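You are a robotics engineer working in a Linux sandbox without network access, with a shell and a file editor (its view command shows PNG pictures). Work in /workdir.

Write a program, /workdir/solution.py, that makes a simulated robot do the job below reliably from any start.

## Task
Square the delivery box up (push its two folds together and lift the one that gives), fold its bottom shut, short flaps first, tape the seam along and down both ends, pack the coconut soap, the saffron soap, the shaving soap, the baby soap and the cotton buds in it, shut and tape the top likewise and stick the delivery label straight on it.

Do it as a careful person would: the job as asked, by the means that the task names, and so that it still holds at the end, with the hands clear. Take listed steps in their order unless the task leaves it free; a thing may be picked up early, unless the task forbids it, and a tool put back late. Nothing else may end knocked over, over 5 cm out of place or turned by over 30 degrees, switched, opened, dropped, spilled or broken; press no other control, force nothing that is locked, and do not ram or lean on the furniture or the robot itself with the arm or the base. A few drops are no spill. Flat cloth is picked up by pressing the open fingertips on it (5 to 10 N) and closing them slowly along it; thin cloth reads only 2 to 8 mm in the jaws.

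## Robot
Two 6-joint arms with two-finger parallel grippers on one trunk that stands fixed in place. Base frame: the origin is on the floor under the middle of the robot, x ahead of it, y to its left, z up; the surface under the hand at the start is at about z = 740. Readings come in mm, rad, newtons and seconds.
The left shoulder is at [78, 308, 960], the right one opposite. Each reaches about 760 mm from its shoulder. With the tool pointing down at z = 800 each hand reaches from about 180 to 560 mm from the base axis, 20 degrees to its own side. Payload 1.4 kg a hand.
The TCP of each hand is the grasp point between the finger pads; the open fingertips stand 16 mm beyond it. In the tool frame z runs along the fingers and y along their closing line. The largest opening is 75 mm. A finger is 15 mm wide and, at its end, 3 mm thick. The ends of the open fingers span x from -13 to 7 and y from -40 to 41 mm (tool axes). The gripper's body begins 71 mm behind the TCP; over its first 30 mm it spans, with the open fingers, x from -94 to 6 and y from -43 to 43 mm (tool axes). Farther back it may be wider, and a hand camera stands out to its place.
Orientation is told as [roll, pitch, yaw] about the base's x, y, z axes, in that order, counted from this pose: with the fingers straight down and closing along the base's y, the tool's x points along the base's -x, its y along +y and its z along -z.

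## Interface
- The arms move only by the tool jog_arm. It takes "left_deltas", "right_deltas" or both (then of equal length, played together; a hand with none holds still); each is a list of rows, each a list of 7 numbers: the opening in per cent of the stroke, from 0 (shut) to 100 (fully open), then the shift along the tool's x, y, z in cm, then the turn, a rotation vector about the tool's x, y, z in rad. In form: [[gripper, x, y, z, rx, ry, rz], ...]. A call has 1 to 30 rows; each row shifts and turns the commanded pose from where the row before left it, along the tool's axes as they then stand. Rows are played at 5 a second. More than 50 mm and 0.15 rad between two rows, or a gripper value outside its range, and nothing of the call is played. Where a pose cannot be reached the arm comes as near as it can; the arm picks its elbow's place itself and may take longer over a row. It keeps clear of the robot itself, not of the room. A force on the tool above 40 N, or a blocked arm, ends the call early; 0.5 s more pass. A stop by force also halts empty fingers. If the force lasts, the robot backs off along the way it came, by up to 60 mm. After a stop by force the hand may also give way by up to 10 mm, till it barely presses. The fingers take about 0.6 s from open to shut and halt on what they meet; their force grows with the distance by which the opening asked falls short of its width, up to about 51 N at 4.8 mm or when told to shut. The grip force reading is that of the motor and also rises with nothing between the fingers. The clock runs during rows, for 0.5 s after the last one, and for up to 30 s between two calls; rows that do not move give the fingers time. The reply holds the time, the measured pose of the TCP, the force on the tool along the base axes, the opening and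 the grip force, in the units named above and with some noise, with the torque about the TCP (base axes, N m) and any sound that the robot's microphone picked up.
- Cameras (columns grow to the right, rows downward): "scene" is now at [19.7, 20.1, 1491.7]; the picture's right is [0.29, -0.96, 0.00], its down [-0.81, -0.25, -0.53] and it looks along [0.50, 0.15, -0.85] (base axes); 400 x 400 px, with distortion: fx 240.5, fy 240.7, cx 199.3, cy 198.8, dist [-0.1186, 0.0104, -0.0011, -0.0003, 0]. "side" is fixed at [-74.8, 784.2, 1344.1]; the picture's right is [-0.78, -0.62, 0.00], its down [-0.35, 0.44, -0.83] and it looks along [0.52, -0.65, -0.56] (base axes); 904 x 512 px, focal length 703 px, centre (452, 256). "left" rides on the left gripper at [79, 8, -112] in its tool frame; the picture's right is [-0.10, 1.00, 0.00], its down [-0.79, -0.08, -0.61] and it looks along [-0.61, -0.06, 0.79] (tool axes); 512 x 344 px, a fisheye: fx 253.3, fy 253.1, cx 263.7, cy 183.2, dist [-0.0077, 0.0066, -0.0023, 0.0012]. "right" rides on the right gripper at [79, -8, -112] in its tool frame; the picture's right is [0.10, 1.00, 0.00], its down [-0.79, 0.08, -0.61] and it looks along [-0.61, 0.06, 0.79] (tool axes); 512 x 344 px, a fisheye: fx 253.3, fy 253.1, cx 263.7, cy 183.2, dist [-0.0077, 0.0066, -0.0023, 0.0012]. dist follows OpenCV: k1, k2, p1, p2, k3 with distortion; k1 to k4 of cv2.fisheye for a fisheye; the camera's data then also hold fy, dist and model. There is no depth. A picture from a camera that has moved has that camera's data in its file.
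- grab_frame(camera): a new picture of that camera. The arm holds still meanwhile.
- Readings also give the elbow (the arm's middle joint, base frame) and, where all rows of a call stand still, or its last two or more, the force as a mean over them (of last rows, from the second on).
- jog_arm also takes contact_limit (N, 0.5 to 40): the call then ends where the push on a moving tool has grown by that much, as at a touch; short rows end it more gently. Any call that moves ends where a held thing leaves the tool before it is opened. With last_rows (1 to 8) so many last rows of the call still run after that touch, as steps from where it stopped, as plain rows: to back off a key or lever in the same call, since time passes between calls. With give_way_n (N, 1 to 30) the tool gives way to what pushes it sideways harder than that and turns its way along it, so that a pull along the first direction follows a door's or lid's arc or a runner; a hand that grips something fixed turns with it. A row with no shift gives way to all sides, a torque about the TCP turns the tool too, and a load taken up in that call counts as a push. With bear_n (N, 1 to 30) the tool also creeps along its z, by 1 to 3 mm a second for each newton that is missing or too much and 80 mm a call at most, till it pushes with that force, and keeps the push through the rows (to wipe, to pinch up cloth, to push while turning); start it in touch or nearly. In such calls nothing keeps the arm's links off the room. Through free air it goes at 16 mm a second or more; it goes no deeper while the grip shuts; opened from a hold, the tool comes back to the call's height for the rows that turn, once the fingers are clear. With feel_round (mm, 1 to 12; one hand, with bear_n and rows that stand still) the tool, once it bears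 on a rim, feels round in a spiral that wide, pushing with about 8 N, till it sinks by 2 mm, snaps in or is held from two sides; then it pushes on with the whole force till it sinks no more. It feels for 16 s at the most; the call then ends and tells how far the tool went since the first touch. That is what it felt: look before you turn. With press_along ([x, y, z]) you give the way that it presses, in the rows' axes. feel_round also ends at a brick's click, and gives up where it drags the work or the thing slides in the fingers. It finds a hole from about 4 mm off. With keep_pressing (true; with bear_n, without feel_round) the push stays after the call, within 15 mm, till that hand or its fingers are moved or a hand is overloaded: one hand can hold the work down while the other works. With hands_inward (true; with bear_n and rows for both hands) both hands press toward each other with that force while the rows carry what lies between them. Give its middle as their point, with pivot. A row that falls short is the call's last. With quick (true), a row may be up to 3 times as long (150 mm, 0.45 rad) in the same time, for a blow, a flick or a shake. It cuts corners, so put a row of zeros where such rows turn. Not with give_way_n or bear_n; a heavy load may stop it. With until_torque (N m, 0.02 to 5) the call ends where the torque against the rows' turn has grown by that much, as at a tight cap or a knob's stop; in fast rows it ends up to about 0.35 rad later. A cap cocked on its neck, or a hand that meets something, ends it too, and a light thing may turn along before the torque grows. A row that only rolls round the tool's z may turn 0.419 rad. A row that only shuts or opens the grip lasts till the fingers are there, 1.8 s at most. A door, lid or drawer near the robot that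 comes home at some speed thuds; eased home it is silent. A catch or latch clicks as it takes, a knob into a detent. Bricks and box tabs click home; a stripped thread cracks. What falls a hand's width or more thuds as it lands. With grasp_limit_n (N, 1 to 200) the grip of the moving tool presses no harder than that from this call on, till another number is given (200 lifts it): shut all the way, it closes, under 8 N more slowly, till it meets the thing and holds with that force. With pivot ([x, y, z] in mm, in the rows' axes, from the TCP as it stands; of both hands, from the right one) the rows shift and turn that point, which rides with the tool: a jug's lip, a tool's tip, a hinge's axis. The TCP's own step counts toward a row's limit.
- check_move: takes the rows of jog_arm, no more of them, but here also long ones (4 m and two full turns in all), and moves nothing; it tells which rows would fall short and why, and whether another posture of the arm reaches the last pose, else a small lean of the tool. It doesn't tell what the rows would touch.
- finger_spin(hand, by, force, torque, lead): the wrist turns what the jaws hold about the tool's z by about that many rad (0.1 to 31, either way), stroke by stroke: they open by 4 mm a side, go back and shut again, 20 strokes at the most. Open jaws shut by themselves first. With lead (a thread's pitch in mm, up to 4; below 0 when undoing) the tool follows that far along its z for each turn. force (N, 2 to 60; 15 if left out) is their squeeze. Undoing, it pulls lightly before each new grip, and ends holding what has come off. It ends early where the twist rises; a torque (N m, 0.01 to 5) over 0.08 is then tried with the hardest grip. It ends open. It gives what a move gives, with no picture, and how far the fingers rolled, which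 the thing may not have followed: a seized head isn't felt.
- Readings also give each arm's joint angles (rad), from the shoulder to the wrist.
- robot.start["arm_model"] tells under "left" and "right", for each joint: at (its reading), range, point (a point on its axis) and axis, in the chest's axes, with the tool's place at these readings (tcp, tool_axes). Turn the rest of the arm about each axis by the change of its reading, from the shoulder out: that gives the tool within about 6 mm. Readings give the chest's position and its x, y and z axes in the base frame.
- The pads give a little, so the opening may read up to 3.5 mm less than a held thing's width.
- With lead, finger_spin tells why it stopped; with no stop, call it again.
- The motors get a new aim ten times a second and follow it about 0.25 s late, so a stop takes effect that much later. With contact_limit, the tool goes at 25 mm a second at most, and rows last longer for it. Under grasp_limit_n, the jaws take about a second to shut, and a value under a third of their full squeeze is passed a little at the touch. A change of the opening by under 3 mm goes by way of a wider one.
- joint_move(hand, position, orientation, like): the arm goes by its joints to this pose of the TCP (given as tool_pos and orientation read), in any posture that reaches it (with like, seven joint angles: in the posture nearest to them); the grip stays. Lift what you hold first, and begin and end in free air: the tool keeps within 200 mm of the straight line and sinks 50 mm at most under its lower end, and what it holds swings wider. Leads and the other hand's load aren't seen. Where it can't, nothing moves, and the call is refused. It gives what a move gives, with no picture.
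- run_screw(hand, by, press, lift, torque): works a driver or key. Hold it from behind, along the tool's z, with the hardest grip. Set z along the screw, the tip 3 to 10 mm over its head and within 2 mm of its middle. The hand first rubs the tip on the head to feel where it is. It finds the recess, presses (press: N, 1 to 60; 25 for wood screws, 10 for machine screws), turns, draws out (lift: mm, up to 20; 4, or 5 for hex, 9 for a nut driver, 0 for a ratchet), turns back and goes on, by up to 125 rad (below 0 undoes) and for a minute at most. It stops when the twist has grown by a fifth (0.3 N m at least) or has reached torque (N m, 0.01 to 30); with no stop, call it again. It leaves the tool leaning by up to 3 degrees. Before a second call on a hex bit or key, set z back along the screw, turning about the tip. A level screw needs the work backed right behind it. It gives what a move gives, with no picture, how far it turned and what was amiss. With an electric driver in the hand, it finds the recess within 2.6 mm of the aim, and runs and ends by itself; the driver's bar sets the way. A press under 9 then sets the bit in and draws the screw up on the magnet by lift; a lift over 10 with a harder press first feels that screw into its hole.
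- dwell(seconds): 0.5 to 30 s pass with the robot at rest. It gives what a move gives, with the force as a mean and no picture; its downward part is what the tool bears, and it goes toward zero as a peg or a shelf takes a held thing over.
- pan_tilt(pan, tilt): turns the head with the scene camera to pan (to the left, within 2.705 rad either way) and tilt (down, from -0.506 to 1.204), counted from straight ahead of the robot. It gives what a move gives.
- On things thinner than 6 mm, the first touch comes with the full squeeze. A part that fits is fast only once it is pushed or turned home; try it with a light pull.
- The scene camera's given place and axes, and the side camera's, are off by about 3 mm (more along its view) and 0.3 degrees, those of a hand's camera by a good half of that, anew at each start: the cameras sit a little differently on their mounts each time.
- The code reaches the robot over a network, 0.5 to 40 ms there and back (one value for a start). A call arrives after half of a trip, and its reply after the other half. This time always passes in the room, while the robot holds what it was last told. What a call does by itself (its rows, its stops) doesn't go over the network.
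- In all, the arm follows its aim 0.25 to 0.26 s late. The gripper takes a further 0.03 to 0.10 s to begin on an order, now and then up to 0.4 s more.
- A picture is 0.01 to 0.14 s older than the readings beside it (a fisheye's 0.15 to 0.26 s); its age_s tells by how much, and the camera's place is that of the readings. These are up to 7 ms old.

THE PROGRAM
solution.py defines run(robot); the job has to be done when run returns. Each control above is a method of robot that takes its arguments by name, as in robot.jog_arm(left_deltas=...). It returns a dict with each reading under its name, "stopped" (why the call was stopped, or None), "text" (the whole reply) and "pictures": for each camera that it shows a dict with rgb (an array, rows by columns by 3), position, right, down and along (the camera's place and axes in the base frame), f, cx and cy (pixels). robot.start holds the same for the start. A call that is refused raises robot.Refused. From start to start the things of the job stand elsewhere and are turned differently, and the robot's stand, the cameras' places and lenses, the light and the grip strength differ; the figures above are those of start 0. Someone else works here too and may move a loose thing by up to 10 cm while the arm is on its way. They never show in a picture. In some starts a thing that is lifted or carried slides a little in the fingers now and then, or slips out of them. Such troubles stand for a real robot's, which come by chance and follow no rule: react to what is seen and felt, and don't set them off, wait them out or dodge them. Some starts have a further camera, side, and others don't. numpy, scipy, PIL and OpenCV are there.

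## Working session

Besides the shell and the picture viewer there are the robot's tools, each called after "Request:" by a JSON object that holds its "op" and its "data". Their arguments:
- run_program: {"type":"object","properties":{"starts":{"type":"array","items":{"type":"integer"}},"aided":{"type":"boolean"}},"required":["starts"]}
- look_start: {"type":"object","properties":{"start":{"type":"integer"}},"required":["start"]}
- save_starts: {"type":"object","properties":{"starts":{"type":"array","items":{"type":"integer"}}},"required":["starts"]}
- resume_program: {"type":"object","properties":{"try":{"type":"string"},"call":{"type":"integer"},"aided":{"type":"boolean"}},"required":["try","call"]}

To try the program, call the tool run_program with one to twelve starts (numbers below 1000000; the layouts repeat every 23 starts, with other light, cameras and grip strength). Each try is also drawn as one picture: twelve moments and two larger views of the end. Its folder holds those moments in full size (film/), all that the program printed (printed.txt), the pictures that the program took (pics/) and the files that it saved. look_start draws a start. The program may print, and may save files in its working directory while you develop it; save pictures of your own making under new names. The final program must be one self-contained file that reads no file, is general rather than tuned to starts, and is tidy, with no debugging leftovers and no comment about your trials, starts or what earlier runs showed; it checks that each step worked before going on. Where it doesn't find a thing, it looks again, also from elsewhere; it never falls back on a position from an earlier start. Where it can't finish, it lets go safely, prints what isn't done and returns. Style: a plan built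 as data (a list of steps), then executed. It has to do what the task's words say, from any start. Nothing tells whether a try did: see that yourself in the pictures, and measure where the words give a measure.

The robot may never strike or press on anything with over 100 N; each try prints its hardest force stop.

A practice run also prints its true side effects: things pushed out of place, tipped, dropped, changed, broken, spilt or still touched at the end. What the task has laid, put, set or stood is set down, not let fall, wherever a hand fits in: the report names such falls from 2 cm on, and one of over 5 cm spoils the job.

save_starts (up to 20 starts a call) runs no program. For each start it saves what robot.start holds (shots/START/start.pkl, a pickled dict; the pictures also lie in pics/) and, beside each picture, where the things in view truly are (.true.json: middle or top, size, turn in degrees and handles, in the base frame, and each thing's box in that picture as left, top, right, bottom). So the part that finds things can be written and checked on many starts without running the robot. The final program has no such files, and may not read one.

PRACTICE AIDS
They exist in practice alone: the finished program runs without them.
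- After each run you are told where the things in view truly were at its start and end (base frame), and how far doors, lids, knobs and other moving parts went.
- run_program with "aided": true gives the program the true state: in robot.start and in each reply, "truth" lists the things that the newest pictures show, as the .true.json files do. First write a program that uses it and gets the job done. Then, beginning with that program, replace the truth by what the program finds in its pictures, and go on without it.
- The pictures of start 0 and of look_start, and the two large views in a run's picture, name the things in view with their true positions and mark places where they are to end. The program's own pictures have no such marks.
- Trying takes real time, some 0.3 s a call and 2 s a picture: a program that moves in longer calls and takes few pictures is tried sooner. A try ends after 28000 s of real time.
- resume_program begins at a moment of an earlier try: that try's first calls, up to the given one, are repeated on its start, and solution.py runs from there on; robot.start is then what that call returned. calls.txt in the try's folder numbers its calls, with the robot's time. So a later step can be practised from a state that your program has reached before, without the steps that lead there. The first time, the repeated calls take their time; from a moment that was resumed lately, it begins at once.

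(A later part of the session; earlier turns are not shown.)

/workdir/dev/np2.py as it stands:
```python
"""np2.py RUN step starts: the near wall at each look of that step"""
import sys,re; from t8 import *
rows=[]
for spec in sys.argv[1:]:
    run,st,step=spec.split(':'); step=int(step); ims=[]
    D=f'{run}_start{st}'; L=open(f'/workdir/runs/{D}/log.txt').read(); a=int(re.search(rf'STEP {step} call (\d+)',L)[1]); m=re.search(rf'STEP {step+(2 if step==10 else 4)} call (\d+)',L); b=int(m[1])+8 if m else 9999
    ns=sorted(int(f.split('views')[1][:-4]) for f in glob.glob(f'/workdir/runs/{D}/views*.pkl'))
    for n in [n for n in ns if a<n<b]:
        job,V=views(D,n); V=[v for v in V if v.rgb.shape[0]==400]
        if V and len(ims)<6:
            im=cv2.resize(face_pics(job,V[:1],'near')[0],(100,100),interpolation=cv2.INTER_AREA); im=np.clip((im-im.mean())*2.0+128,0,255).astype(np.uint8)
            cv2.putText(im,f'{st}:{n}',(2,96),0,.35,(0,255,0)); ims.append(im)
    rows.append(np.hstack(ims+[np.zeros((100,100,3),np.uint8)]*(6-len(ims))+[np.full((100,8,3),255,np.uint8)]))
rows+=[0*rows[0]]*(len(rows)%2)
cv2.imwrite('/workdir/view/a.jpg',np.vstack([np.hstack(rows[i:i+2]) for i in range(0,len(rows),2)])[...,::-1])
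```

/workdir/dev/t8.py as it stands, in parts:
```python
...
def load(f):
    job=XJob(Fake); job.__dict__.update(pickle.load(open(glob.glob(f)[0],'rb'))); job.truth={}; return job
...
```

```bash
cd /workdir; grep -n "def bring_box" -B2 -A62 src/h_box.py; grep -n "def fold_flaps" -A50 src/h_box.py; dev/py dev/np2.py 112:71:24 112:72:24 112:90:24 112:76:24 112:85:24 112:91:24 2>&1 | tail -3
```

```text
249-
250-
251:def bring_box(job, goal, front_toward=None):
252-    """Sees to it that the standing box is square and on the goal."""
253-    for _ in range(6):
254-        F = job.box.frame(heading(goal[:3, 0]))
255-        if np.linalg.norm((F - goal)[:2, 3]) > 15 or apart(F, goal)[1] > 6 * DEG:
256-            swing_box(job, goal, front_toward)
257-        elif abs(job.box.corner - SQUARE) > 4 * DEG and max(job.box.flaps.values()) < 20 * DEG:
258-            true_up(job)
259-        else:
260-            return F
261-        see_flaps(job)
262-    raise Trouble("the box does not stand as it should")
263-
264-
265-# ----------------------------------------------------------------------------------------------
266-# Folding the flaps
267-# ----------------------------------------------------------------------------------------------
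268-
269-SHORT, LONG = (0, 2), (1, 3)
270-JAMMED = 11.0
271-SHUT_FINGERS = hand_balls(0)[:2 * len(FINGER_BALLS)]
272-
273-
274-def see_flaps(job):
275-    """Looks at the box; returns the upper flaps' folds in degrees, the short flaps' and the long flaps'."""
276-    end = job.box.upper_end
277-    job.see_box(loose=[(wall, end) for wall in WALLS if job.box.flaps[wall, end] < SQUARE])
278-    return [vec(*(job.box.flaps[wall, end] for wall in pair)) / DEG for pair in (WALLS[1::2], WALLS[::2])]
279-
280-
281-def facing_hinges(F, sides):
282-    return dict(zip(SIDE, sorted((hinge(F, side) for side in sides), key=lambda H: -H[1, 3])))
283-
284-
285-def flap_normal(H, fold):
286-    return H[:3, :3] @ rot(Y, fold * DEG) @ X
287-
288-
289-def on_flap(H, fold, force=0.0):
290-    """The aim that lays the open fingertips on the outside of a flap at that fold."""
291-    R = H[:3, :3] @ aimed(0, np.interp(fold, (0, 90, 141), (60, 45, 36)) * DEG)
292-    normal, along = flap_normal(H, fold), flap_normal(H, fold - 90)
293-    balls = (SHUT_FINGERS[:, :3] - TIP) @ R.T
294-    depth = (balls @ normal + SHUT_FINGERS[:, 3])[balls @ along + 52 < FLAP + 3].max()
295-    return tip_at(H[:3, 3] + along * 52 - normal * (depth + CARD / 2), R, normal * force)
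296-
297-
298-def under_hinge(H, out=0.0, force=0.0):
299-    """The aim that puts the open fingertips against the wall, just below a flap's crease."""
300-    return tip_at(apply(H, (-CARD / 2 - 5 - out, 0, -9)), H[:3, :3] @ aimed(0, 45 * DEG), force * H[:3, 0])
301-
302-
303-def fold_flaps(job, hinges, deepest, hardest, seconds, rest, backing=None):
304-    """Folds flaps and holds them till their creases set. The pushes cancel: a hand folds the facing flap or backs the wall."""
305-    def aims(fold):
306-        found = {hand: on_flap(hinges[hand], fold, force) for hand, force in forces.items()}
307-        if backing:
308-            found[backing] = under_hinge(hinges[backing], max(0, -fold), sum(forces.values()) * math.cos(fold * DEG))
309-        return found
310-
311-    forces = {hand: 0.0 for hand in SIDE if hand != backing}
312-    flaps = {hand: job.box.flap_at(hinges[hand]) for hand in forces}
313-    job.open_to(left=50, right=50)
303:def fold_flaps(job, hinges, deepest, hardest, seconds, rest, backing=None):
304-    """Folds flaps and holds them till their creases set. The pushes cancel: a hand folds the facing flap or backs the wall."""
305-    def aims(fold):
306-        found = {hand: on_flap(hinges[hand], fold, force) for hand, force in forces.items()}
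307-        if backing:
308-            found[backing] = under_hinge(hinges[backing], max(0, -fold), sum(forces.values()) * math.cos(fold * DEG))
309-        return found
310-
311-    forces = {hand: 0.0 for hand in SIDE if hand != backing}
312-    flaps = {hand: job.box.flap_at(hinges[hand]) for hand in forces}
313-    job.open_to(left=50, right=50)
314-    job.travel(**aims(-22))
315-    for fold in np.linspace(0, deepest, round(deepest / 13) + 1):
316-        job.follow(6, **aims(fold))
317-        for hand, flap in flaps.items():
318-            touching = fold > job.box.flaps[flap] / DEG - 6
319-            forces[hand] = np.clip(job.arms[hand].push() @ flap_normal(hinges[hand], fold), 3 * touching, hardest)
320-    short = max(job.arms[hand].shortfall() @ flap_normal(hinges[hand], deepest) for hand in flaps)
321-    job.note("short by", short, forces)
322-    if short < JAMMED:
323-        job.wait(seconds)
324-    forces = dict.fromkeys(forces, 0.0)
325-    job.follow(8, **both([aims(fold) for fold in np.linspace(deepest - 25, -15 if backing else 25, 4)]))
326-    job.put_box(job.box.changed(flaps=dict.fromkeys(flaps.values(), rest * DEG)))
327-    if short >= JAMMED:
328-        raise Trouble("the flaps jam")
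329-
330-
331-def trap_short_flaps(job, F):
332-    """Presses both short flaps down with one hand while the other folds a long flap over them."""
333-    blocks, options = job.blocks(["box"]), []
334-
335-    def folding(H, end, values, fold):
336-        return H @ pinching(88 * end, -end * values[0], values[1], fold * DEG)
337-
338-    def pressing(H, values, height, force=0.0):
339-        spot = (WIDTH + CARD - values[3], 0, height + 7 * math.sin(values[2] * DEG) - 2)
340-        return tip_at(apply(H, spot), H[:3, :3] @ aimed(math.pi, values[2] * DEG), -force * Z)
341-
342-    def score(values, floor):
343-        worst = job.ease(helper.hand, [pressing(H, values, 0), pressing(H, values, 30)], blocks, STROKE, floor=floor)
344-        if worst <= floor:
345-            return worst
346-        facing = [block(H, (WIDTH + 1, -100, -100), (WIDTH + 6, 100, FLAP)), block(H, (0, -103, -100), (WIDTH, 103, -2))]
347-        worst = min(worst, 15 + job.ease(helper.hand, [pressing(H, values, 0)], facing[:1], STROKE))
348-        beside = helper.body(helper.posture_for(pressing(H, values, 0).pose)[0], STROKE)
349-        poses = [folding(H, end, values, fold) for fold in (0, 35, 70)]
350-        return min(worst, job.ease(hand, poses, blocks, 30, beside, floor, facing))
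351-
352-    for hand in SIDE:
353-        for H in (hinge(F, side) for side in LONG):
```

View /workdir/view/a.jpg

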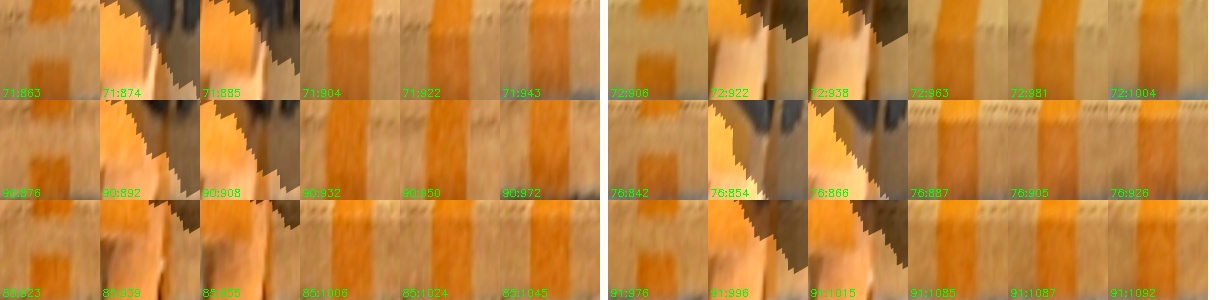

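```bash
cd /workdir; sed -n 175,420p src/j_tape.py; cat dev/np2.py
```

```text
    leave_gun(job, place, 48)


def put_gun_back(job):
    lay_gun_down(job)
    for _ in range(4):
        if "gun" not in job.places:
            look_anew(job, "gun")
        if max(vec(*apart(job.places["gun"], job.gun_home)) / (36, 20 * DEG)) < 1:
            return
        if gun_lean(job, job.gun_home)[0] > 0:
            take_gun(job)
            lay_gun_down(job)
        else:
            slide_gun(job, job.gun_home, 22)
    raise Trouble("the tape gun is not back in its place")


def backing(F, values, out=0.0, force=0.0):
    """The aim that has the shut fingertips high on the near wall; values are the hand's yaw, lean and roll."""
    R = aimed(*values * DEG)
    reach = ((FINGER_BALLS[:2, :3] - TIP) @ R[0] + FINGER_BALLS[:2, 3]).max()
    return tip_at(apply(F, (-END - reach - out, 0, WALL_HIGH)), F[:3, :3] @ R, force * F[:3, 0])


def holding_flaps(F, values, out=0.0, force=0.0):
    """The aim that has a fingertip on each long flap; values are the place along the seam, the yaw and the lean."""
    spot = (values[0], 0, LID + 2.4 * out + 7 * math.sin(values[2] * DEG))
    return tip_at(apply(F, spot), F[:3, :3] @ aimed(*values[1:] * DEG), -force * Z)


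def hooking(F, values, out=0.0, force=0.0):
    """The aim that has the shut fingers' flank on the far edge; values are the hand's pitch, tilt and roll."""
    R = F[:3, :3] @ rot(Y, -values[0] * DEG)
    T = pose(apply(F, (END - 2.6, 0, LID - 2.4)) + out * R[:, 0], R @ rot(X, -values[1] * DEG) @ aimed(0, 0, values[2] * DEG))
    return Aim(T @ pose(-FLANK), -R[:, 0] * force / math.cos(values[0] * DEG), FLANK)


def plan_helper(job, F, gun_aims, family, low, high, gap, force):
    """The best of a family of aims for the left hand, which keep clear of the right arm with the gun."""
    blocks, beside = job.blocks(["box"]), job.arms["right"].swept([aim.pose for aim in gun_aims])
    box = job.box.changed(flaps={(wall, job.box.upper_end): SQUARE for wall in WALLS if family is holding_flaps})

    def score(values, floor):
        aims = [family(F, values, 0, force), family(F, values, 25)]
        return min(job.ease("left", aims, blocks, gap, beside, floor), 36 + 2 * job.ease("left", aims[:1], box.blocks, gap))

    ease, values = best_choice(score, low, high, tries=200, enough=25)
    job.note("helper", ease, values)
    if ease < 0:
        raise Trouble("the left hand has no room to steady the box")
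    job.open_to(left=gap)
    return lambda *arguments: family(F, values, *arguments)


def roll_along(job, F, grasp, face, start, end, steady=None):
    """Rolls the tape on in short steps and lifts the roller; returns how many of the rips due were not heard."""
    def step(place, press, out=0.0):
        job.feel(right=rolling(F, grasp, face, place, press, out), **({"left": steady(0, press)} if steady else {}))
        return (apply(inv(F) @ arm.tool() @ inv(grasp), ROLLER) - GUN_SAG)[0 if face is TOP_FACE else 2]

    def roll_from(first):
        for _ in range(3):
            if abs(step(first, 0, 4) - first) < 2:
                break
        step(first, 2)
        for place in [*np.linspace(first, end - 3 * way, int(abs(end - first) / 6) + 1), end, end + 3 * way]:
            reached = step(place, ROLLER_PRESS + job.failures)
            job.note("|", f"{reached:.0f}:{job.rips()}")
            if job.rips() >= due and (end - reached) * way < 10:
                return True

    arm, way = job.arms["right"], np.sign(end - start)
    job.heard, due = "", 1 + round(abs(end - start) / TAPE_PER_RIP)
    # The light box may ride up with the roller; it settles when the roller is set down anew.
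    any(roll_from(first) for first in ([start, end - 6] if face is FAR else [start]))
    off = [job.above("right", arm.aim.pose, out, F[:3, :3] @ face) for out in (0, 60 if face is TOP_FACE else 16)]
    job.follow(8, right=off, **({"left": [steady(0), steady(25)]} if steady else {}))
    return max(0, due - job.rips())


def leave_the_seam(job):
    """Draws the left hand back to where it sees the seam and is out of the gun's way."""
    F = job.box.frame()
    job.stand_back("left", clear_of=[rolling(F, GUN_GRASP, TOP_FACE, x, 0, out).pose for x in (END, 0, -END) for out in (0, 60)])


def ready_to_tape(job):
    """Takes the gun if need be; returns the box's frame, the usual grasp shifted to where the roller is, and the views."""
    for _ in range(3):
        under_way = "right" in job.held and not job.failures
        take_gun(job)
        F, arm = job.box.frame(), job.arms["right"]
        if apart(arm.aim.pose, rolling(F, GUN_GRASP, TOP_FACE, 0).pose)[1] > 50 * DEG:
            job.travel(right=rolling(F, GUN_GRASP, TOP_FACE, 60, 0, 70))
        if not under_way:
            leave_the_seam(job)
        views = job.look("scene", *SIDE)
        job.see_box(views[:2], rigid=True)
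        grasp = see_hold(job, "right", views)
        if apart(grasp, GUN_GRASP)[1] < 9 * DEG:
            return job.box.frame(), shifted(GUN_GRASP, ROLLER - apply(GUN_GRASP @ inv(grasp), ROLLER)), views[:2]
        put_gun_back(job)
    raise Trouble("the tape gun does not stay straight in the fingers")


def tape_votes(job, views):
    """For each spot of the seam, how clearly it shows tape, which is warmer than the card beside it, or else glares."""
    gun = placed(job.arms["right"].tool() @ inv(job.held["right"][1]), KINDS["gun"].solid)
    points = apply(job.box.frame(), [[(x, y, LID) for y in (-42, -11, 11, 42)] for x in SEAM_SPOTS])
    votes = np.zeros(len(SEAM_SPOTS))
    for view in views:
        pixels, behind = view.project(points), view.covered([(T, half + 10) for T, half in gun])
        shown = view.usable(pixels) & (sample(behind.astype(np.float32), pixels) < 0.5)
        tints = sample(cv2.blur(view.tints, (3, 3)), pixels)
        if shown[:, ::3].any():
            warmth, _, lightness = np.moveaxis(tints - np.median(tints[:, ::3][shown[:, ::3]], 0), -1, 0)
            votes += (np.tanh((np.maximum(np.abs(warmth), lightness) - 0.07) / 0.05) * shown)[:, 1:3].sum(1)
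    job.note("tape", votes)
    return votes


def tape_end(job, face):
    """Rolls over an end of the box again while not all of the tape's rips have been heard there."""
    missed = []
    while len(missed) < 3 and 0 not in missed:
        F, grasp, _ = ready_to_tape(job)
        skew = wrap(heading(job.box.parts["right"][0][:3, 0]) - heading(F[:3, 0]), SQUARE)
        F = turn_about(apply(F, face * END), Z, skew) @ F
        # One rip short, the roller began too low; two short, it caught on the wall's top edge.
        top = WALL_HIGH + 3 * (missed.count(1) - missed.count(2))
        missed.append(up_the_far_end(job, F, grasp) if face is FAR else down_the_near_end(job, F, grasp, top))
        job.note("|", "missed", missed[-1])
    if min(missed) > 1:
        raise Trouble("too little tape came off on the box's end")


def up_the_far_end(job, F, grasp):
    """Lays the tape up the far wall, with the left fingertips behind the near wall."""
    gun_aims = [rolling(F, grasp, FAR, z) for z in (WALL_LOW, WALL_HIGH)]
    steady = plan_helper(job, F, gun_aims, backing, (-70, 30, -90), (10, 75, 90), 0, ROLLER_PRESS)
    job.travel(right=rolling(F, grasp, FAR, WALL_HIGH, 0, 18), left=steady(25))
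    job.arrive(right=rolling(F, grasp, FAR, WALL_LOW, 0, 9), left=steady(0))
    return roll_along(job, F, grasp, FAR, WALL_LOW, WALL_HIGH, steady)


def tape_flaps_shut(job):
    """Lays the tape on the seam's far part, while the left hand holds the flaps shut."""
    F, grasp, _ = ready_to_tape(job)
    gun_aims = [rolling(F, grasp, TOP_FACE, x) for x in (END, 20)]
    steady = plan_helper(job, F, gun_aims, holding_flaps, (-65, -30, 15), (-45, 0, 45), 56, FLAP_PRESS)
    job.travel(right=rolling(F, grasp, FAR, LID + 10, 0, 16), left=steady(25))
    for out, gap in ((16, 56), (12, 56), (8, 56), (5, 40), (2, 26)):
        job.open_to(left=gap)
        job.feel(left=steady(out), right=rolling(F, grasp, FAR, LID + 22 - out / 2, 0, 12))
    job.feel(left=steady(0, FLAP_PRESS + job.failures))
    job.note("flaps held", -job.arms["left"].shortfall(), job.arms["left"].push(), job.arms["left"].lag())
    job.feel(12, right=rolling(F, grasp, TOP_FACE, SEAM_SPOTS[0] + 3, 0, 9))
    missed = roll_along(job, F, grasp, TOP_FACE, SEAM_SPOTS[0], SEAM_SPOTS[4])
    job.follow(left=[steady(0), steady(25)])
    if missed > 2:
        raise Trouble("too little tape came off on the flaps")
    job.put_box(job.box.changed(flaps={(wall, job.box.upper_end): SQUARE for wall in WALLS}))
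    leave_the_seam(job)


def tape_seam(job):
    """Rolls the tape on wherever the seam does not show any, and again wherever it still shows bare."""
    for least in (0.3, -0.6, -0.6, -0.6):
        F, grasp, views = ready_to_tape(job)
        bare = SEAM_SPOTS[tape_votes(job, views) < least]
        if not len(bare):
            return
        start = min(bare[0] + 3, SEAM_SPOTS[0])
        job.travel(right=rolling(F, grasp, TOP_FACE, start, 0, 30))
        job.feel(right=rolling(F, grasp, TOP_FACE, start, 0, 14))
        roll_along(job, F, grasp, TOP_FACE, start, bare[-1])
    raise Trouble("the seam still shows bare")


def down_the_near_end(job, F, grasp, top):
    """Lays the tape down the near wall in one stroke, with the left fingers' flank on the far edge, and tears it off."""
    def gun(*stage, trim=Aim.trim):
        aim = rolling(F @ AGAINST_SWERVE, grasp, NEAR, *stage)
        return Aim(aim.pose, aim.push, aim.at, trim)

    press = ROLLER_PRESS + job.failures
    steady = plan_helper(job, F, [gun(top), gun(WALL_LOW), gun(*SWUNG_BACK)], hooking, (15, 28, -30), (45, 46, 30), 0, press)
    job.travel(right=gun(*SWUNG_BACK), left=steady(25))
    job.arrive(right=gun(top, 0, 7), left=steady(0))
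    stroke = [(top, press)] * 4 + [(WALL_LOW - 2, press)] * 3 + [(WALL_LOW + 4, 0, 14), SWUNG_BACK]
    job.heard = ""
    job.follow([22] + [4.3] * 6 + [30, 30], 0.12, right=[gun(*stage, trim=job.arms["right"].aim.trim) for stage in stroke],
               left=[steady(0, stage[1]) for stage in stroke[:-1]] + [steady(25)])
    leave_the_seam(job)
    job.follow(right=gun(105, *SWUNG_BACK[1:]))
    return max(0, WALL_RIPS - job.rips())
"""np2.py RUN step starts: the near wall at each look of that step"""
import sys,re; from t8 import *
rows=[]
for spec in sys.argv[1:]:
    run,st,step=spec.split(':'); step=int(step); ims=[]
    D=f'{run}_start{st}'; L=open(f'/workdir/runs/{D}/log.txt').read(); a=int(re.search(rf'STEP {step} call (\d+)',L)[1]); m=re.search(rf'STEP {step+(2 if step==10 else 4)} call (\d+)',L); b=int(m[1])+8 if m else 9999
    ns=sorted(int(f.split('views')[1][:-4]) for f in glob.glob(f'/workdir/runs/{D}/views*.pkl'))
    for n in [n for n in ns if a<n<b]:
        job,V=views(D,n); V=[v for v in V if v.rgb.shape[0]==400]
        if V and len(ims)<6:
            im=cv2.resize(face_pics(job,V[:1],'near')[0],(100,100),interpolation=cv2.INTER_AREA); im=np.clip((im-im.mean())*2.0+128,0,255).astype(np.uint8)
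            cv2.putText(im,f'{st}:{n}',(2,96),0,.35,(0,255,0)); ims.append(im)
    rows.append(np.hstack(ims+[np.zeros((100,100,3),np.uint8)]*(6-len(ims))+[np.full((100,8,3),255,np.uint8)]))
rows+=[0*rows[0]]*(len(rows)%2)
cv2.imwrite('/workdir/view/a.jpg',np.vstack([np.hstack(rows[i:i+2]) for i in range(0,len(rows),2)])[...,::-1])
```

```bash
cd /workdir; sed -n 100,135p src/d_rig.py; sed -n 185,400p src/d_rig.py
```

```text
    def posture(self):
        return inverse(self.hand, self.reading)[0] + self.zeros - UNREAD_FLEX * self.lag()

    def tool(self):
        return self.pose_for(self.posture())

    def tip(self):
        return apply(self.tool(), TIP)

    def shortfall(self):
        return apply(self.aim.pose, TIP) - self.tip()

    def levers(self, posture, at):
        """Joint torques for each newton along the base axes at a point of the tool."""
        T, points, axes, _ = chain(self.hand, posture)
        return np.cross(axes, apply(T, at) - points) / 1000

    def order(self, aim):
        """The command that brings the tool to the aim."""
        posture, margin = self.posture_for(aim.pose)
        if margin < -0.03:
            raise Trouble(f"the {self.hand} hand cannot reach {aim.pose[:3, 3].round()}")
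        torque = aim.trim.copy()
        if aim.push.any():
            torque += self.levers(posture, aim.at) @ aim.push
        if self.weight:
            torque += self.levers(posture, self.weight_at)[:, 2] * self.weight
        told = posture - self.zeros + SOFTNESS * (1 + UNREAD_FLEX) * torque
        return forward(self.hand, np.clip(told, COMMAND_LOW, COMMAND_HIGH))

    def ease_of_pushing(self, aim):
        """A push is told as a pose beyond the aim, which must not lie too far off, nor in the robot's trunk."""
        told = self.order(aim)
        centres, radii = arm_balls(self.hand, inverse(self.hand, told)[0], hand_balls(STROKE / 2))
        lag = vec(*apart(told, self.order(Aim(aim.pose)))) / (1 + UNREAD_FLEX.mean())
    def play(self, tracks, **options):
        """Plays, for each hand, a list of (aim, command) pairs, one to a row."""
        count = max(len(track) for track in tracks.values())
        for first in range(0, count, 30):
            rows = {}
            for hand, track in tracks.items():
                arm, rows[hand + "_deltas"] = self.arms[hand], []
                for index in range(first, min(count, first + 30)):
                    arm.aim, command = track[min(index, len(track) - 1)]
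                    change, arm.command = inv(arm.command) @ command, command
                    row = np.r_[100 * arm.opening / STROKE, change[:3, 3] / 10, rotvec(change)]
                    rows[hand + "_deltas"].append(row.tolist())
            reply = self.call("jog_arm", **rows, **options)
            if reply["stopped"] or "out of reach" in reply["text"]:
                for hand in tracks:
                    self._stay(hand)
                raise Stopped(reply["stopped"] or "a hand could not go all the way")

    def _by_joints(self, hand, command):
        arm, turn = self.arms[hand], Rotation.from_matrix(command[:3, :3] @ DOWN).as_euler("xyz")
        self.call("joint_move", hand=hand, position=command[:3, 3].tolist(), orientation=turn.tolist(), like=arm.angles)
        arm.command = command

    def _stay(self, hand):
        """Tells the hand to stay where it is, so that the next rows start from a known pose."""
        arm = self.arms[hand]
        arm.command = arm.reading
        arm.aim = Aim(arm.tool())
        self.most_sag = SAFE_SAG if arm.weight else self.most_sag
        with contextlib.suppress(Trouble, self.robot.Refused):
            self._by_joints(hand, arm.order(arm.aim) if arm.weight else arm.reading)

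    def _heave(self, hand, track):
        """Takes an arm along its track by its joints: a jog would take the sag under its load for a block."""
        arm = self.arms[hand]
        for index, (aim, command) in enumerate(track, 1):
            if index == len(track) or max(vec(*apart(arm.command, command)) / (40, 0.25)) > 1:
                self._by_joints(hand, command)
                arm.aim = aim

    def follow(self, pace=10.0, turn=0.1, **ways):
        """Both hands go straight from aim to aim, in step with each other; the pace (mm a row) may differ by leg."""
        ways = {hand: [a if isinstance(a, Aim) else Aim(a) for a in (way if isinstance(way, list) else [way])]
                for hand, way in ways.items()}
        tracks = {hand: [(self.arms[hand].aim, self.arms[hand].command)] for hand in ways}
        for index, step in enumerate(np.broadcast_to(pace, max(len(way) for way in ways.values()))):
            legs = {hand: (tracks[hand][-1][0], way[min(index, len(way) - 1)]) for hand, way in ways.items()}
            rows = 1.0
            for hand, (start, end) in legs.items():
                far, wide = apart(start.pose, end.pose)
                told_far, told_wide = apart(tracks[hand][-1][1], self.arms[hand].order(end))
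                rows = max(rows, far / step, wide / turn, told_far / max(step, 15), told_wide / 0.12)
            rows = math.ceil(rows - 0.05)
            for row in range(1, rows + 1):
                self._add_row(tracks, {hand: start.toward(end, row / rows) for hand, (start, end) in legs.items()})
        heavy = [hand for hand, track in tracks.items() if self.arms[hand].sag(track[-1][0].pose) > self.most_sag]
        if not heavy or any(aim.push.any() for track in tracks.values() for aim, _ in track):
            return self.play({hand: track[1:] for hand, track in tracks.items()})
        for hand, track in tracks.items():
            self._heave(hand, track[1:]) if hand in heavy else self.play({hand: track[1:]})

    def feel(self, step=6.0, most=FIRM, **aims):
        """One short move that makes up for whatever held the hands back before it."""
        aims = {hand: aim if isinstance(aim, Aim) else Aim(aim) for hand, aim in aims.items()}
        self.follow(step, **{hand: self.arms[hand].trimmed(aim, most) for hand, aim in aims.items()})

    def arrive(self, step=8.0, within=1.2, **aims):
        """Goes straight to the aims, and makes up for the joints' friction till the fingertips are there."""
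        before = {hand: self.arms[hand].aim for hand in aims}
        self.follow(step, **aims)
        if any(np.linalg.norm(self.arms[hand].shortfall()) > 25 for hand in aims):
            self.follow(step, **before)
            raise Trouble("something holds a hand back")
        for _ in range(2):
            if any(np.linalg.norm(self.arms[hand].shortfall()) > within for hand in aims):
                self.feel(most=GENTLE, **aims)

    def _add_row(self, tracks, aims):
        orders = {hand: (tracks[hand][-1][1], self.arms[hand].order(aim)) for hand, aim in aims.items()}
        parts = int(max((vec(*apart(*pair)) / (48, 0.145)).max() for pair in orders.values())) + 1
        for hand, (before, after) in orders.items():
            tracks[hand] += [(aims[hand], blend(before, after, (part + 1) / parts)) for part in range(parts)]

    def open_to(self, **gaps):
        """Sets the openings that the fingers take on during the next move."""
        for hand, gap in gaps.items():
            self.arms[hand].opening = gap

    def grip(self, limit=FULL_GRIP, **gaps):
        self.open_to(**gaps)
        self.play({hand: [(self.arms[hand].aim, self.arms[hand].command)] for hand in gaps}, grasp_limit_n=limit)

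    def blocks(self, without=()):
        return [b for name, blocks in self.things.items() if name not in without for b in blocks]

    def clutter(self, points):
        """Distance to the things that are not the job's; till the bench is mapped, they may stand anywhere."""
        return self.ground.clutter(points) if self.ground else points[..., 2] - (TABLE + TALLEST)

    def other(self, hand):
        return self.arms["left" if hand == "right" else "right"]

    def room(self, hand, postures, blocks, beside=None, gap=None, touched=()):
        """Clearance of each ball in each posture; the fingers alone may meet the touched blocks."""
        centres, radii = self.arms[hand].body(postures, gap)
        room = np.minimum(block_distance(blocks, centres), self.clutter(centres))
        links, own = sum(len(balls) for balls in ARM_BALLS.values()), apply(inv(self.arms[hand].stand), centres)
        room[:, :-links] = np.minimum(room[:, :-links], shoulder_distance(hand, own[:, 4 - links], own[:, :-links]))
        if touched:
            rest = slice(2 * len(FINGER_BALLS), None)
            room[:, rest] = np.minimum(room[:, rest], block_distance(touched, centres[:, rest]) + 10)
        if beside is not None:
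            distances = cdist(centres.reshape(-1, 3), beside[0].reshape(-1, 3)) - beside[1]
            room = np.minimum(room, distances.min(1).reshape(room.shape) - 10)
        return room - radii

    def ease(self, hand, poses, blocks, gap=None, beside=None, floor=-np.inf, touched=()):
        """How comfortably the poses are reached: the least of clearance (mm) and joint margin (0.01 rad)."""
        postures, worst = [], np.inf
        for T in poses:
            posture, margin = self.arms[hand].posture_for(T.pose if isinstance(T, Aim) else T)
            postures.append(posture)
            worst = min(worst, 100 * margin, 500 * margin - 4)
            if isinstance(T, Aim) and T.push.any() and margin > 0:
                worst = min(worst, self.arms[hand].ease_of_pushing(T))
            if worst <= floor:
                return worst
        return min(worst, self.room(hand, np.array(postures), blocks, beside, gap, touched).min())

    def route(self, hand, goal, beside, margin=18.0):
        """Postures that lead to the goal clear of everything."""
        arm, blocks = self.arms[hand], self.blocks()
        ends = np.array([arm.posture_for(arm.aim.pose)[0], goal])
        end_room, end_centres = self.room(hand, ends, blocks, beside), arm.body(ends)[0]

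        def free(a, b):
            postures = np.linspace(a, b, int(np.abs((b - a) * JOINT_SWEEP).sum() / 14) + 2)
            for some in (postures[2::5], postures):
                if len(some):
                    gone = np.linalg.norm(arm.body(some)[0][:, None] - end_centres, axis=-1)
                    needed = np.minimum(margin, (end_room - 3 + 0.12 * gone).min(1))
                    if wrist_radius(some).min() < 70 or (self.room(hand, some, blocks, beside) < needed).any():
                        return False
            return True

        path = self._search(*ends, free)
        if path is None and margin > 6:
            return self.route(hand, goal, beside, 6)
        if path is None:
            raise Trouble(f"no free way for the {hand} arm")
        for _ in range(25 if len(path) > 2 else 0):
            first, last = sorted(self.random.uniform(0, len(path) - 1, 2))
            a, b = (path[int(s)] + s % 1 * (path[int(s) + 1] - path[int(s)]) for s in (first, last))
            if int(first) < int(last) and free(a, b):
                path = path[:int(first) + 1] + [a, b] + path[int(last) + 1:]
        return path

    def _search(self, start, goal, free):
        """Grows a tree of postures from either end till the two join."""
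        if free(start, goal):
            return [start, goal]
        trees = [[[start]], [[goal]]]
        for attempt in range(1500):
            tree, facing = trees[attempt % 2], trees[1 - attempt % 2]
            spread = vec(0.4, 0.5, 0.5, 0.6, 0.5, 0.6) * self.random.uniform(0.2, 1 + attempt / 300)
            target = start + self.random.uniform() * (goal - start) + spread * self.random.normal(size=6)
            target = np.clip(target, COMMAND_LOW + 0.12, COMMAND_HIGH - 0.12)
            branch = min(tree, key=lambda path: np.linalg.norm((path[-1] - target) * JOINT_SWEEP))
            far = np.linalg.norm((branch[-1] - target) * JOINT_SWEEP)
            target = branch[-1] + (target - branch[-1]) * min(1, self.random.uniform(40, 250) / far)
            if free(branch[-1], target):
                tree.append(branch + [target])
                nearest = min(facing, key=lambda path: np.linalg.norm((path[-1] - target) * JOINT_SWEEP))
                if free(target, nearest[-1]):
                    return (tree[-1] + nearest[::-1])[::1 - 2 * (attempt % 2)]
        return None

    def travel(self, step=40.0, **goals):
        """Takes the hands to their goals through free air, both at once where their ways are apart."""
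        standing = {hand: arm.posture() for hand, arm in self.arms.items()}
        paths = {}
        for hand, goal in goals.items():
            arm, other = self.arms[hand], self.other(hand)
            posture, margin = arm.posture_for(goal.pose if isinstance(goal, Aim) else goal)
            if margin < -0.03:
                raise Trouble(f"the {hand} hand cannot reach its goal")
            paths[hand] = self._paced(arm, self.route(hand, posture, other.body(standing[other.hand])), step)
            standing[hand] = posture
        groups = [[hand] for hand in paths]
        if len(paths) == 2:
            rows = np.arange(max(len(path) for path in paths.values()))
            (a, ra), (b, rb) = (self.arms[h].body(p[np.minimum(rows, len(p) - 1)]) for h, p in paths.items())
            if min((cdist(p, q) - ra[:, None] - rb).min() for p, q in zip(a, b)) > 50:
                groups = [list(paths)]
        for group in groups:
            self.follow(48, 0.145, **{hand: [self.arms[hand].pose_for(q) for q in paths[hand]] for hand in group})

    @staticmethod
    def _paced(arm, path, step):
        """One posture for each row along the path, with a gentle start and end."""
        fine = np.vstack([np.linspace(a, b, 12, endpoint=False) for a, b in zip(path, path[1:])] + [path[-1]])
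        poses = [arm.pose_for(q) for q in fine]
        costs = [max(vec(*apart(a, b)) / (step, 0.12 * step / 40)) for a, b in zip(poses, poses[1:])]
        costs = np.r_[0, np.cumsum(np.maximum(costs, np.abs(np.diff(fine, axis=0)).max(1) / 0.2))]
        speeds = np.r_[0.5, np.ones(math.ceil(max(0, costs[-1] - 1.4))), 0.6, 0.3]
        marks = np.cumsum(speeds) / speeds.sum() * costs[-1]
        return np.column_stack([np.interp(marks, costs, joint) for joint in fine.T])


JOINT_SWEEP = vec(450, 450, 400, 250, 180, 100)


def best_choice(score, low, high, seeds=(), tries=400, enough=np.inf):
    """The values between low and high that score best: a random search that narrows round the leaders."""
    random, low, high = np.random.default_rng(0), vec(*low), vec(*high)
    leaders = []
```

```bash
cd /workdir; grep -n "FEEDER\|feeder" src/*.py | cut -c1-210; grep -n "^GOODS" -A8 src/*.py | cut -c1-200;  grep -n "^KINDS" -B22 -A8 src/f_things.py | cut -c1-200; sed -n 1,52p src/i_goods.py; cat src/k_label.py
```

```text
src/f_things.py:17:LABEL_ON_FEEDER = pose((0, 0, 75))
src/f_things.py:73:FEEDER = [block(HERE, (-12, -60, 0), (97, 60, 75)), block(HERE, (-21, -50, 69), (-12, 50, 75))]
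src/f_things.py:78:    "feeder": Kind("white", placed(LABEL_ON_FEEDER, LABEL), range(-48, 49, 8), FEEDER + placed(LABEL_ON_FEEDER, LABEL)),
src/g_job.py:274:    for name in ("feeder", "gun", *GOODS):
src/k_label.py:9:    """The ease of taking the label's corner which overhangs the feeder, and the hand's pose for it in the label's frame."""
src/k_label.py:15:        T = job.places["feeder"] @ LABEL_ON_FEEDER @ approach(values)
src/k_label.py:17:        return min(8, ease / 2, 2 * job.ease(hand, [T], feeder, 0)) - abs(values[0] - 70) / 15 - abs(values[1] - 45) / 10
src/k_label.py:19:    s, feeder = SIDE[hand], placed(job.places["feeder"], FEEDER)
src/k_label.py:20:    blocks = job.blocks(["feeder", "box", *GOODS]) + Box(job.stations["taping"], SQUARE, dict.fromkeys(FLAPS, SQUARE)).blocks
src/k_label.py:23:    return ease + s * job.places["feeder"][1, 3] / 200, approach(values)
src/k_label.py:30:    kind, screens = job.kinds["feeder"], job.blocks(["feeder"])
src/k_label.py:32:    seen, score = kind.refine(views, job.places["feeder"], screens)
src/k_label.py:34:        job.locate("feeder", views)
src/k_label.py:40:        return job.places["feeder"] @ LABEL_ON_FEEDER @ approach @ pose((0, upper * gap / 2, 0))
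src/k_label.py:45:    seen, score = kind.refine(job.look(hand), job.places["feeder"], screens, (12, 6, 3))
src/k_label.py:46:    job.note("label seen", score, apart(seen, job.places["feeder"]))
src/k_label.py:48:        raise Trouble("the label does not show on the feeder")
src/k_label.py:49:    job.put("feeder", seen)
src/k_label.py:64:    job.things["feeder"] = placed(seen, FEEDER)
src/f_things.py:9:GOODS = {
src/f_things.py-10-    "coconut soap": ("white", (76, 30, 52)),
src/f_things.py-11-    "saffron soap": ("red", (76, 30, 52)),
src/f_things.py-12-    "shaving soap": ("charcoal", (56, 34, 40)),
src/f_things.py-13-    "baby soap": ("blue", (70, 28, 48)),
src/f_things.py-14-    "cotton buds": ("green", (80, 36, 44)),
src/f_things.py-15-}
src/f_things.py-16-LABEL = [block(HERE, (-45, -29, -0.1), (45, 29, 0.1))]
src/f_things.py-17-LABEL_ON_FEEDER = pose((0, 0, 75))
52-                break
53-        return max(results, key=lambda result: result[1])
54-
55-
56-def nearest_views(views, point, screens):
57-    """The views that show the point, the nearest first."""
58-    def distance(view):
59-        way = point - view.pose[:3, 3]
60-        far = np.linalg.norm(way)
61-        shown = view.usable(view.project(point), 25) and ray_depths(screens, view.pose[:3, 3], way / far) > far
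62-        return far if shown else np.inf
63-
64-    return sorted((view for view in views if distance(view) < np.inf), key=distance)
65-
66-
67-def packet(colour, size, base=0.0):
68-    return Kind(colour, [(pose((0, 0, base + size[2] / 2)), vec(*size) / 2)], range(0, 180, 15))
69-
70-
71-BOARD_FACE = block(pose(R=rot(Y, 31 * DEG)), (0, -210, 0), (3, 210, 300))
72-BOARD_HEM = block(pose(R=rot(Y, 31 * DEG)), (0, -210, 0), (3, 210, 110))
73-FEEDER = [block(HERE, (-12, -60, 0), (97, 60, 75)), block(HERE, (-21, -50, 69), (-12, 50, 75))]
74:KINDS = {
75-    "box": Kind("card", list(carton(LYING, FLAT).values()), range(-42, 43, 6),
76-                [block(HERE, (-122, -171, 0), (122, 171, 13))], (0, 0, 10), 200),
77-    "board": Kind("white", [BOARD_HEM], range(-15, 16, 3), [BOARD_FACE, block(HERE, (15, -210, 0), (170, 210, 6))], size=420),
78-    "feeder": Kind("white", placed(LABEL_ON_FEEDER, LABEL), range(-48, 49, 8), FEEDER + placed(LABEL_ON_FEEDER, LABEL)),
79-    "gun": Kind("red", placed(GUN_LYING, GUN_RED), range(-130, -20, 6), placed(GUN_LYING, GUN_SOLID), (38, 8, 54), 72),
80-    "label": Kind("white", LABEL, range(0, 180, 10)),
81-    **{name: packet(*looks) for name, looks in GOODS.items()},
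82-}
from h_box import *

# ----------------------------------------------------------------------------------------------
# Picking things up and setting them down
# ----------------------------------------------------------------------------------------------

# Where each packet goes in the box (x, y, yaw, lean about its length), and how it is held (shift, tilt):
# the hand fits in only with its camera toward an end wall and tilted up.
SLOTS = {
    "coconut soap": (50, 31, 0, 7, 3, 2),
    "saffron soap": (50, -31, 0, -8, 4, 4),
    "shaving soap": (-45, -31, 180, 13, -5, 16),
    "baby soap": (52, 0, 0, 0, 8, 8),
    "cotton buds": (-50, 28, 180, -6, 4, 4),
}
BOX_FLOOR = 2 * CARD
PACKET_GRIP, FARTHEST_SLIDE = 22, 20.0
PARTING = pose((61, 0, 29), aimed(math.pi, -7 * DEG)) @ pose(-TIP)
HOLD_DOUBT = vec(0.004, 0, 0.004, 0, 0.3, 0)


def size_of(job, name):
    return 2 * job.kinds[name].seen[0][1]


def carried_balls(job, name, grasp):
    """Balls in the tool frame that stand for a held thing; grasp is the tool's pose in the thing's frame."""
    solid = placed(inv(grasp), job.kinds[name].solid)
    points = np.unique(lattice([(T, np.maximum(half - 10, 0)) for T, half in solid], 32).round(), axis=0)
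    return np.c_[points, np.full(len(points), min(13, 3 + min(half.min() for _, half in solid)))]


def hold(job, hand, name, grasp, weight, centre):
    slides = (0, FARTHEST_SLIDE) if name in GOODS else (0,)
    balls = np.vstack([carried_balls(job, name, shifted(grasp, slide * Z)) for slide in slides])
    job.arms[hand].carry(weight, apply(inv(grasp), centre), balls)
    job.held[hand] = name, grasp
    job.things.pop(name, None)
    job.places.pop(name, None)


def look_anew(job, name):
    """Finds a thing that is not where it was; a packet may have tipped over."""
    job.things.pop(name, None)
    job.places.pop(name, None)
    views, kinds = job.watch_box(), None
    job.travel(**PARKED)
    if name in GOODS:
        colour, (length, width, height) = GOODS[name]
        kinds = [packet(colour, size) for size in ((length, width, height), (length, height, width), (height, width, length))]
    job.locate(name, job.look("scene") + views[1:], kinds)

from j_tape import *

# ----------------------------------------------------------------------------------------------
# The label
# ----------------------------------------------------------------------------------------------


def label_approach(job, hand):
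    """The ease of taking the label's corner which overhangs the feeder, and the hand's pose for it in the label's frame."""
    def approach(values):
        R = aimed(-s * values[0] * DEG, values[1] * DEG, -s * math.copysign(SQUARE, values[2]))
        return pose((-39, 28 * s, 0), R) @ pose((0, 0, -4))

    def score(values, floor):
        T = job.places["feeder"] @ LABEL_ON_FEEDER @ approach(values)
        ease = job.ease(hand, [T, T @ pose((0, 0, -40)), job.above(hand, T, 80), shifted(T, 100 * Z)], blocks, 20)
        return min(8, ease / 2, 2 * job.ease(hand, [T], feeder, 0)) - abs(values[0] - 70) / 15 - abs(values[1] - 45) / 10

    s, feeder = SIDE[hand], placed(job.places["feeder"], FEEDER)
    blocks = job.blocks(["feeder", "box", *GOODS]) + Box(job.stations["taping"], SQUARE, dict.fromkeys(FLAPS, SQUARE)).blocks
    ease, values = best_choice(score, (40, 28, -1), (110, 65, 1), [(70, 45, 1), (70, 38, 1)], 200, 7.5)
    job.note("label", hand, ease, values)
    return ease + s * job.places["feeder"][1, 3] / 200, approach(values)


def take_label(job):
    if job.held:
        return
    job.travel(**PARKED)
    kind, screens = job.kinds["feeder"], job.blocks(["feeder"])
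    views = job.look("scene")
    seen, score = kind.refine(views, job.places["feeder"], screens)
    if score < SURE:
        job.locate("feeder", views)
    hand = max(SIDE, key=lambda hand: SIDE[hand] * (label_place(job) - job.box.pose)[1, 3])
    approach = label_approach(job, hand)[1]
    arm, upper = job.arms[hand], np.sign(approach[2, 1])

    def jaws(gap):
        return job.places["feeder"] @ LABEL_ON_FEEDER @ approach @ pose((0, upper * gap / 2, 0))

    aside = -25 * unit(jaws(0)[:3, 2] * (1, 1, 0))
    job.open_to(**{hand: STROKE})
    job.travel(**{hand: job.above(hand, jaws(0), 80)})
    seen, score = kind.refine(job.look(hand), job.places["feeder"], screens, (12, 6, 3))
    job.note("label seen", score, apart(seen, job.places["feeder"]))
    if score < SURE:
        raise Trouble("the label does not show on the feeder")
    job.put("feeder", seen)
    job.open_to(**{hand: 36})
    job.follow(**{hand: [shifted(jaws(36), aside + 25 * Z), shifted(jaws(36), aside)]})
    job.arrive(6, **{hand: jaws(36)})
    for gap in (20, 10, 0):
        job.open_to(**{hand: gap})
        job.follow(4, **{hand: jaws(gap)})
    for pace, rise in ((4, 30), (4, 45), (7, 100)):
        # The robot may take the thin label for lost as it comes off its backing; the cameras settle that.
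        with contextlib.suppress(Stopped):
            job.follow(pace, **{hand: shifted(jaws(0), rise * Z)})
    job.note("label gap", arm.gap)
    normal = upper * approach[:3, 1]
    into_jaws = turn_about(approach[:3, 3] + 4 * approach[:3, 2], unit(np.cross(normal, Z)), math.acos(normal[2]))
    hold(job, hand, "label", into_jaws @ approach, 0, np.zeros(3))
    job.things["feeder"] = placed(seen, FEEDER)


def label_place(job):
    """The middle of the front top flap, with the label's length along the seam."""
    F = job.box.frame()
    return F @ pose((0, -36 * np.sign(job.box.pose[:3, 1] @ F[:3, 1]), LID))


def stick_label(job):
    """Lays the label's free edge on the box, presses it on with the other hand and lets go of the rest."""
    take_label(job)
    hand = next(iter(job.held))
    helper, s = job.other(hand).hand, SIDE[hand]

    def laid(tilt, height=0.0):
        return shifted(label_place(job) @ turn_about(-29 * s * Y, X, s * tilt * DEG) @ job.held[hand][1], height * Z)

    def pressing(values, x, y, height=0.0, force=0.0):
        D = label_place(job)
        spot = apply(D, (x, s * y, height + 7 * math.sin(values[1] * DEG)))
        return tip_at(spot, D[:3, :3] @ aimed(s * values[0] * DEG, values[1] * DEG), -force * Z)

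    job.make_way(hand, [laid(20, 35)])
    job.travel(**{hand: laid(20, 35)})
    target = label_place(job)[:3, 3] + 40 * Z
    job.travel(**{helper: job.view_of(helper, target, sorted(-s * vec(70, 150)), (40, 70), (220, 290))})
    views = job.look("scene", helper)
    job.see_box(views, rigid=True)
    grasp = see_hold(job, hand, views)
    if contrast(views, placed(job.arms[hand].tool() @ inv(grasp), LABEL), "white")[0] < 0.4:
        del job.held[hand]
        raise Trouble("the label is not between the fingers")
    job.arms[hand].carry()
    blocks = job.blocks(["box"])
    away = -unit(laid(0)[:3, 2] * (1, 1, 0))
    tilt = max(range(10, 31, 2),
               key=lambda tilt: min(6, job.ease(hand, [laid(tilt), shifted(laid(tilt), 40 * away)], blocks, 12)) - tilt / 10)
    beside = job.arms[hand].body(job.arms[hand].posture_for(laid(tilt))[0], 12)
    ease, values = best_choice(lambda values, floor: job.ease(helper, [pressing(values, 8, -18), pressing(values, 8, -18, 30)],
                                                              blocks, 45, beside, floor), (75, 10), (105, 50), tries=60, enough=25)
    job.note("label tilt", tilt, ease, values)
    job.open_to(**{helper: 45})
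    job.arrive(**{hand: laid(tilt, 8)})
    job.travel(**{helper: pressing(values, 8, -18, 35)})
    job.arrive(3, 0.8, **{hand: laid(tilt, 3)})
    job.feel(3, **{hand: laid(tilt, -1)})
    job.follow(5, **{helper: [pressing(values, 8, -18), pressing(values, 8, -18, 0, 12)]})
    job.wait(1)
    free = shifted(laid(tilt), 5 * Z)
    job.open_to(**{hand: 12})
    job.follow(**{hand: free})
    del job.held[hand]
    job.follow(4, **{hand: shifted(free, 40 * away)})
    job.travel(**{hand: PARKED[hand]})
    for x, y, last in ((-16, 18, (8, -18)), (16, 18, (-16, 18)), (-16, -10, (16, 18))):
        job.follow(6, **{helper: [pressing(values, *last), pressing(values, *last, 18), pressing(values, x, y, 18),
                                  pressing(values, x, y), pressing(values, x, y, 0, 10)]})
    job.follow(**{helper: [pressing(values, x, y), pressing(values, x, y, 40)]})


def check_label(job):
    views = job.watch_box()
    job.see_box(views, rigid=True)
    D = label_place(job)
    kind = Kind("white", placed(pose((0, 0, D[2, 3] - TABLE)), LABEL), range(0, 180, 10))
    T, score = kind.find(views, where=block_distance(job.box.blocks, FLOOR + 5 * Z) < 10)
    skew = wrap(heading(T[:3, 0]) - heading(D[:3, 0]), math.pi) / DEG
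    job.note("label", score, skew, (T - D)[:2, 3])
    if score < SURE or abs(skew) > 8:
        raise Trouble("the label does not show straight on the box")
```

```bash
cd /workdir; cat dev/t8.py | head -40; ls shots/6/pics 2>/dev/null; python3 - <<'E'
import json,glob
for s in range(23):
    T={}
    for f in glob.glob(f'shots/{s}/pics/*.true.json')+glob.glob(f'shots/{s}/*.true.json'):
        d=json.load(open(f)); d=d if isinstance(d,list) else d.get('things',d)
        for t in d: T[t['name']]=t
    print(s,[(n[:9],[round(x) for x in T[n]['centre'][:2]],round(T[n]['yaw'])) for n in ('red tape gun','label feeder') if n in T])
print(T.get('label feeder'))
E
```

```text
"""offline: stations and make_room plans on the surveyed layouts"""
import sys; sys.path.insert(0,'/workdir/dev')
import drv; from drv import *
drv.log=say
class Fake: start=pickle.load(open('/workdir/shots/4/start.pkl','rb'))
def fake(k):
    P,G,A=pickle.load(open(f'/tmp/sc{k}.pkl','rb')); job=XJob(Fake); job.truth={}; job.ground=G; job.things['room']=G.beyond
    for n,T in P.items(): job.put(n,T) if n!='box' else job.put_box(Box(T@LYING,FLAT))
    return job
if __name__=='__main__':
  for k in eval(sys.argv[1]):
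    job=fake(k); t=time.time(); job.note=lambda *w:print(*map(fmt,w[1:]),end=' | '); print(k,fmt(job.box.frame()),end=' '); plan_stations(job); label_approach(job)
    print([n[:3] for n in GOODS if job.spare(lattice(job.things[n])).min()<0],round(time.time()-t))
def load(f):
    job=XJob(Fake); job.__dict__.update(pickle.load(open(glob.glob(f)[0],'rb'))); job.truth={}; return job
def views(run,n):
    "the job as it was at that look, and the views"
    D=sorted(glob.glob(f'/workdir/runs/{run}*'))[0]; job=load(sorted(glob.glob(D+'/ck*.pkl'),key=os.path.getmtime)[-1]); V,d=pickle.load(open(f'{D}/views{n}.pkl','rb')); job.__dict__.update(d); return job,[fat(v) for v in V]
def draw(V,blocks,screens=(),size=420,out='/workdir/view/a.jpg',zoom=None):
    ims=[]
    for v in V:
        o=Outline(v,blocks,screens,4.); p=v.project(corners(blocks)); c=(p.min(0)+p.max(0))/2; s=zoom or size/(1.5*np.ptp(p,axis=0).max()+10)
        M=np.array([[s,0,size/2-s*c[0]],[0,s,size/2-s*c[1]]]); im=cv2.warpAffine(v.rgb,M,(size,size),flags=cv2.INTER_CUBIC); im=(255*(im/255.)**.75).astype(np.uint8)
        for q,k in zip(o.pixels,o.outer): cv2.circle(im,tuple((M@np.r_[q,1]).round().astype(int).tolist()),1,(0,255,0) if k else (255,255,0),-1)
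        ims.append(im)
    cv2.imwrite(out,np.hstack(ims)[...,::-1])
def face_pics(job,V,face,scale=2):
    F=job.box.frame(); ims=[]
    a,b=np.meshgrid(np.arange(120,-120,-1/scale) if face=='top' else np.arange(70,-50,-1/scale),np.arange(60,-60,-1/scale),indexing='ij')
    P=np.dstack([a,b,0*a+LID] if face=='top' else [0*a+(END if face=='far' else -END),b,a])
    for v in V:
        p=v.project(apply(F,P)); im=sample(v.rgb,p).copy(); im[~v.usable(p)]//=2; ims.append((255*(im/255.)**.75).astype(np.uint8))
    return ims
000_left.json
000_left.png
000_left.true.json
000_right.json
000_right.png
000_right.true.json
000_scene.json
000_scene.png
000_scene.true.json
000_side.json
000_side.png
000_side.true.json
0 [('label fee', [398, -125], -88)]
1 []
2 [('label fee', [301, -285], -90)]
3 [('label fee', [427, -172], -75)]
4 [('label fee', [351, -135], -90)]
5 []
6 []
7 []
8 []
9 []
10 [('label fee', [346, -264], -101)]
11 []
12 [('label fee', [351, -185], -90)]
13 []
14 []
15 [('label fee', [451, -135], -90)]
16 [('label fee', [508, -245], -80)]
17 [('label fee', [351, -185], -90)]
18 []
19 [('label fee', [463, -180], -102)]
20 []
21 [('label fee', [373, -191], -99)]
22 [('label fee', [421, -208], -89)]
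{'name': 'label feeder', 'centre': [421.0, -208.0, 777.0], 'size': [120.0, 118.0, 75.0], 'yaw': -89.0, 'tilt': 0, 'foot_top_z': [740.0, 815.0], 'box': [19, 137, 84, 201]}
```

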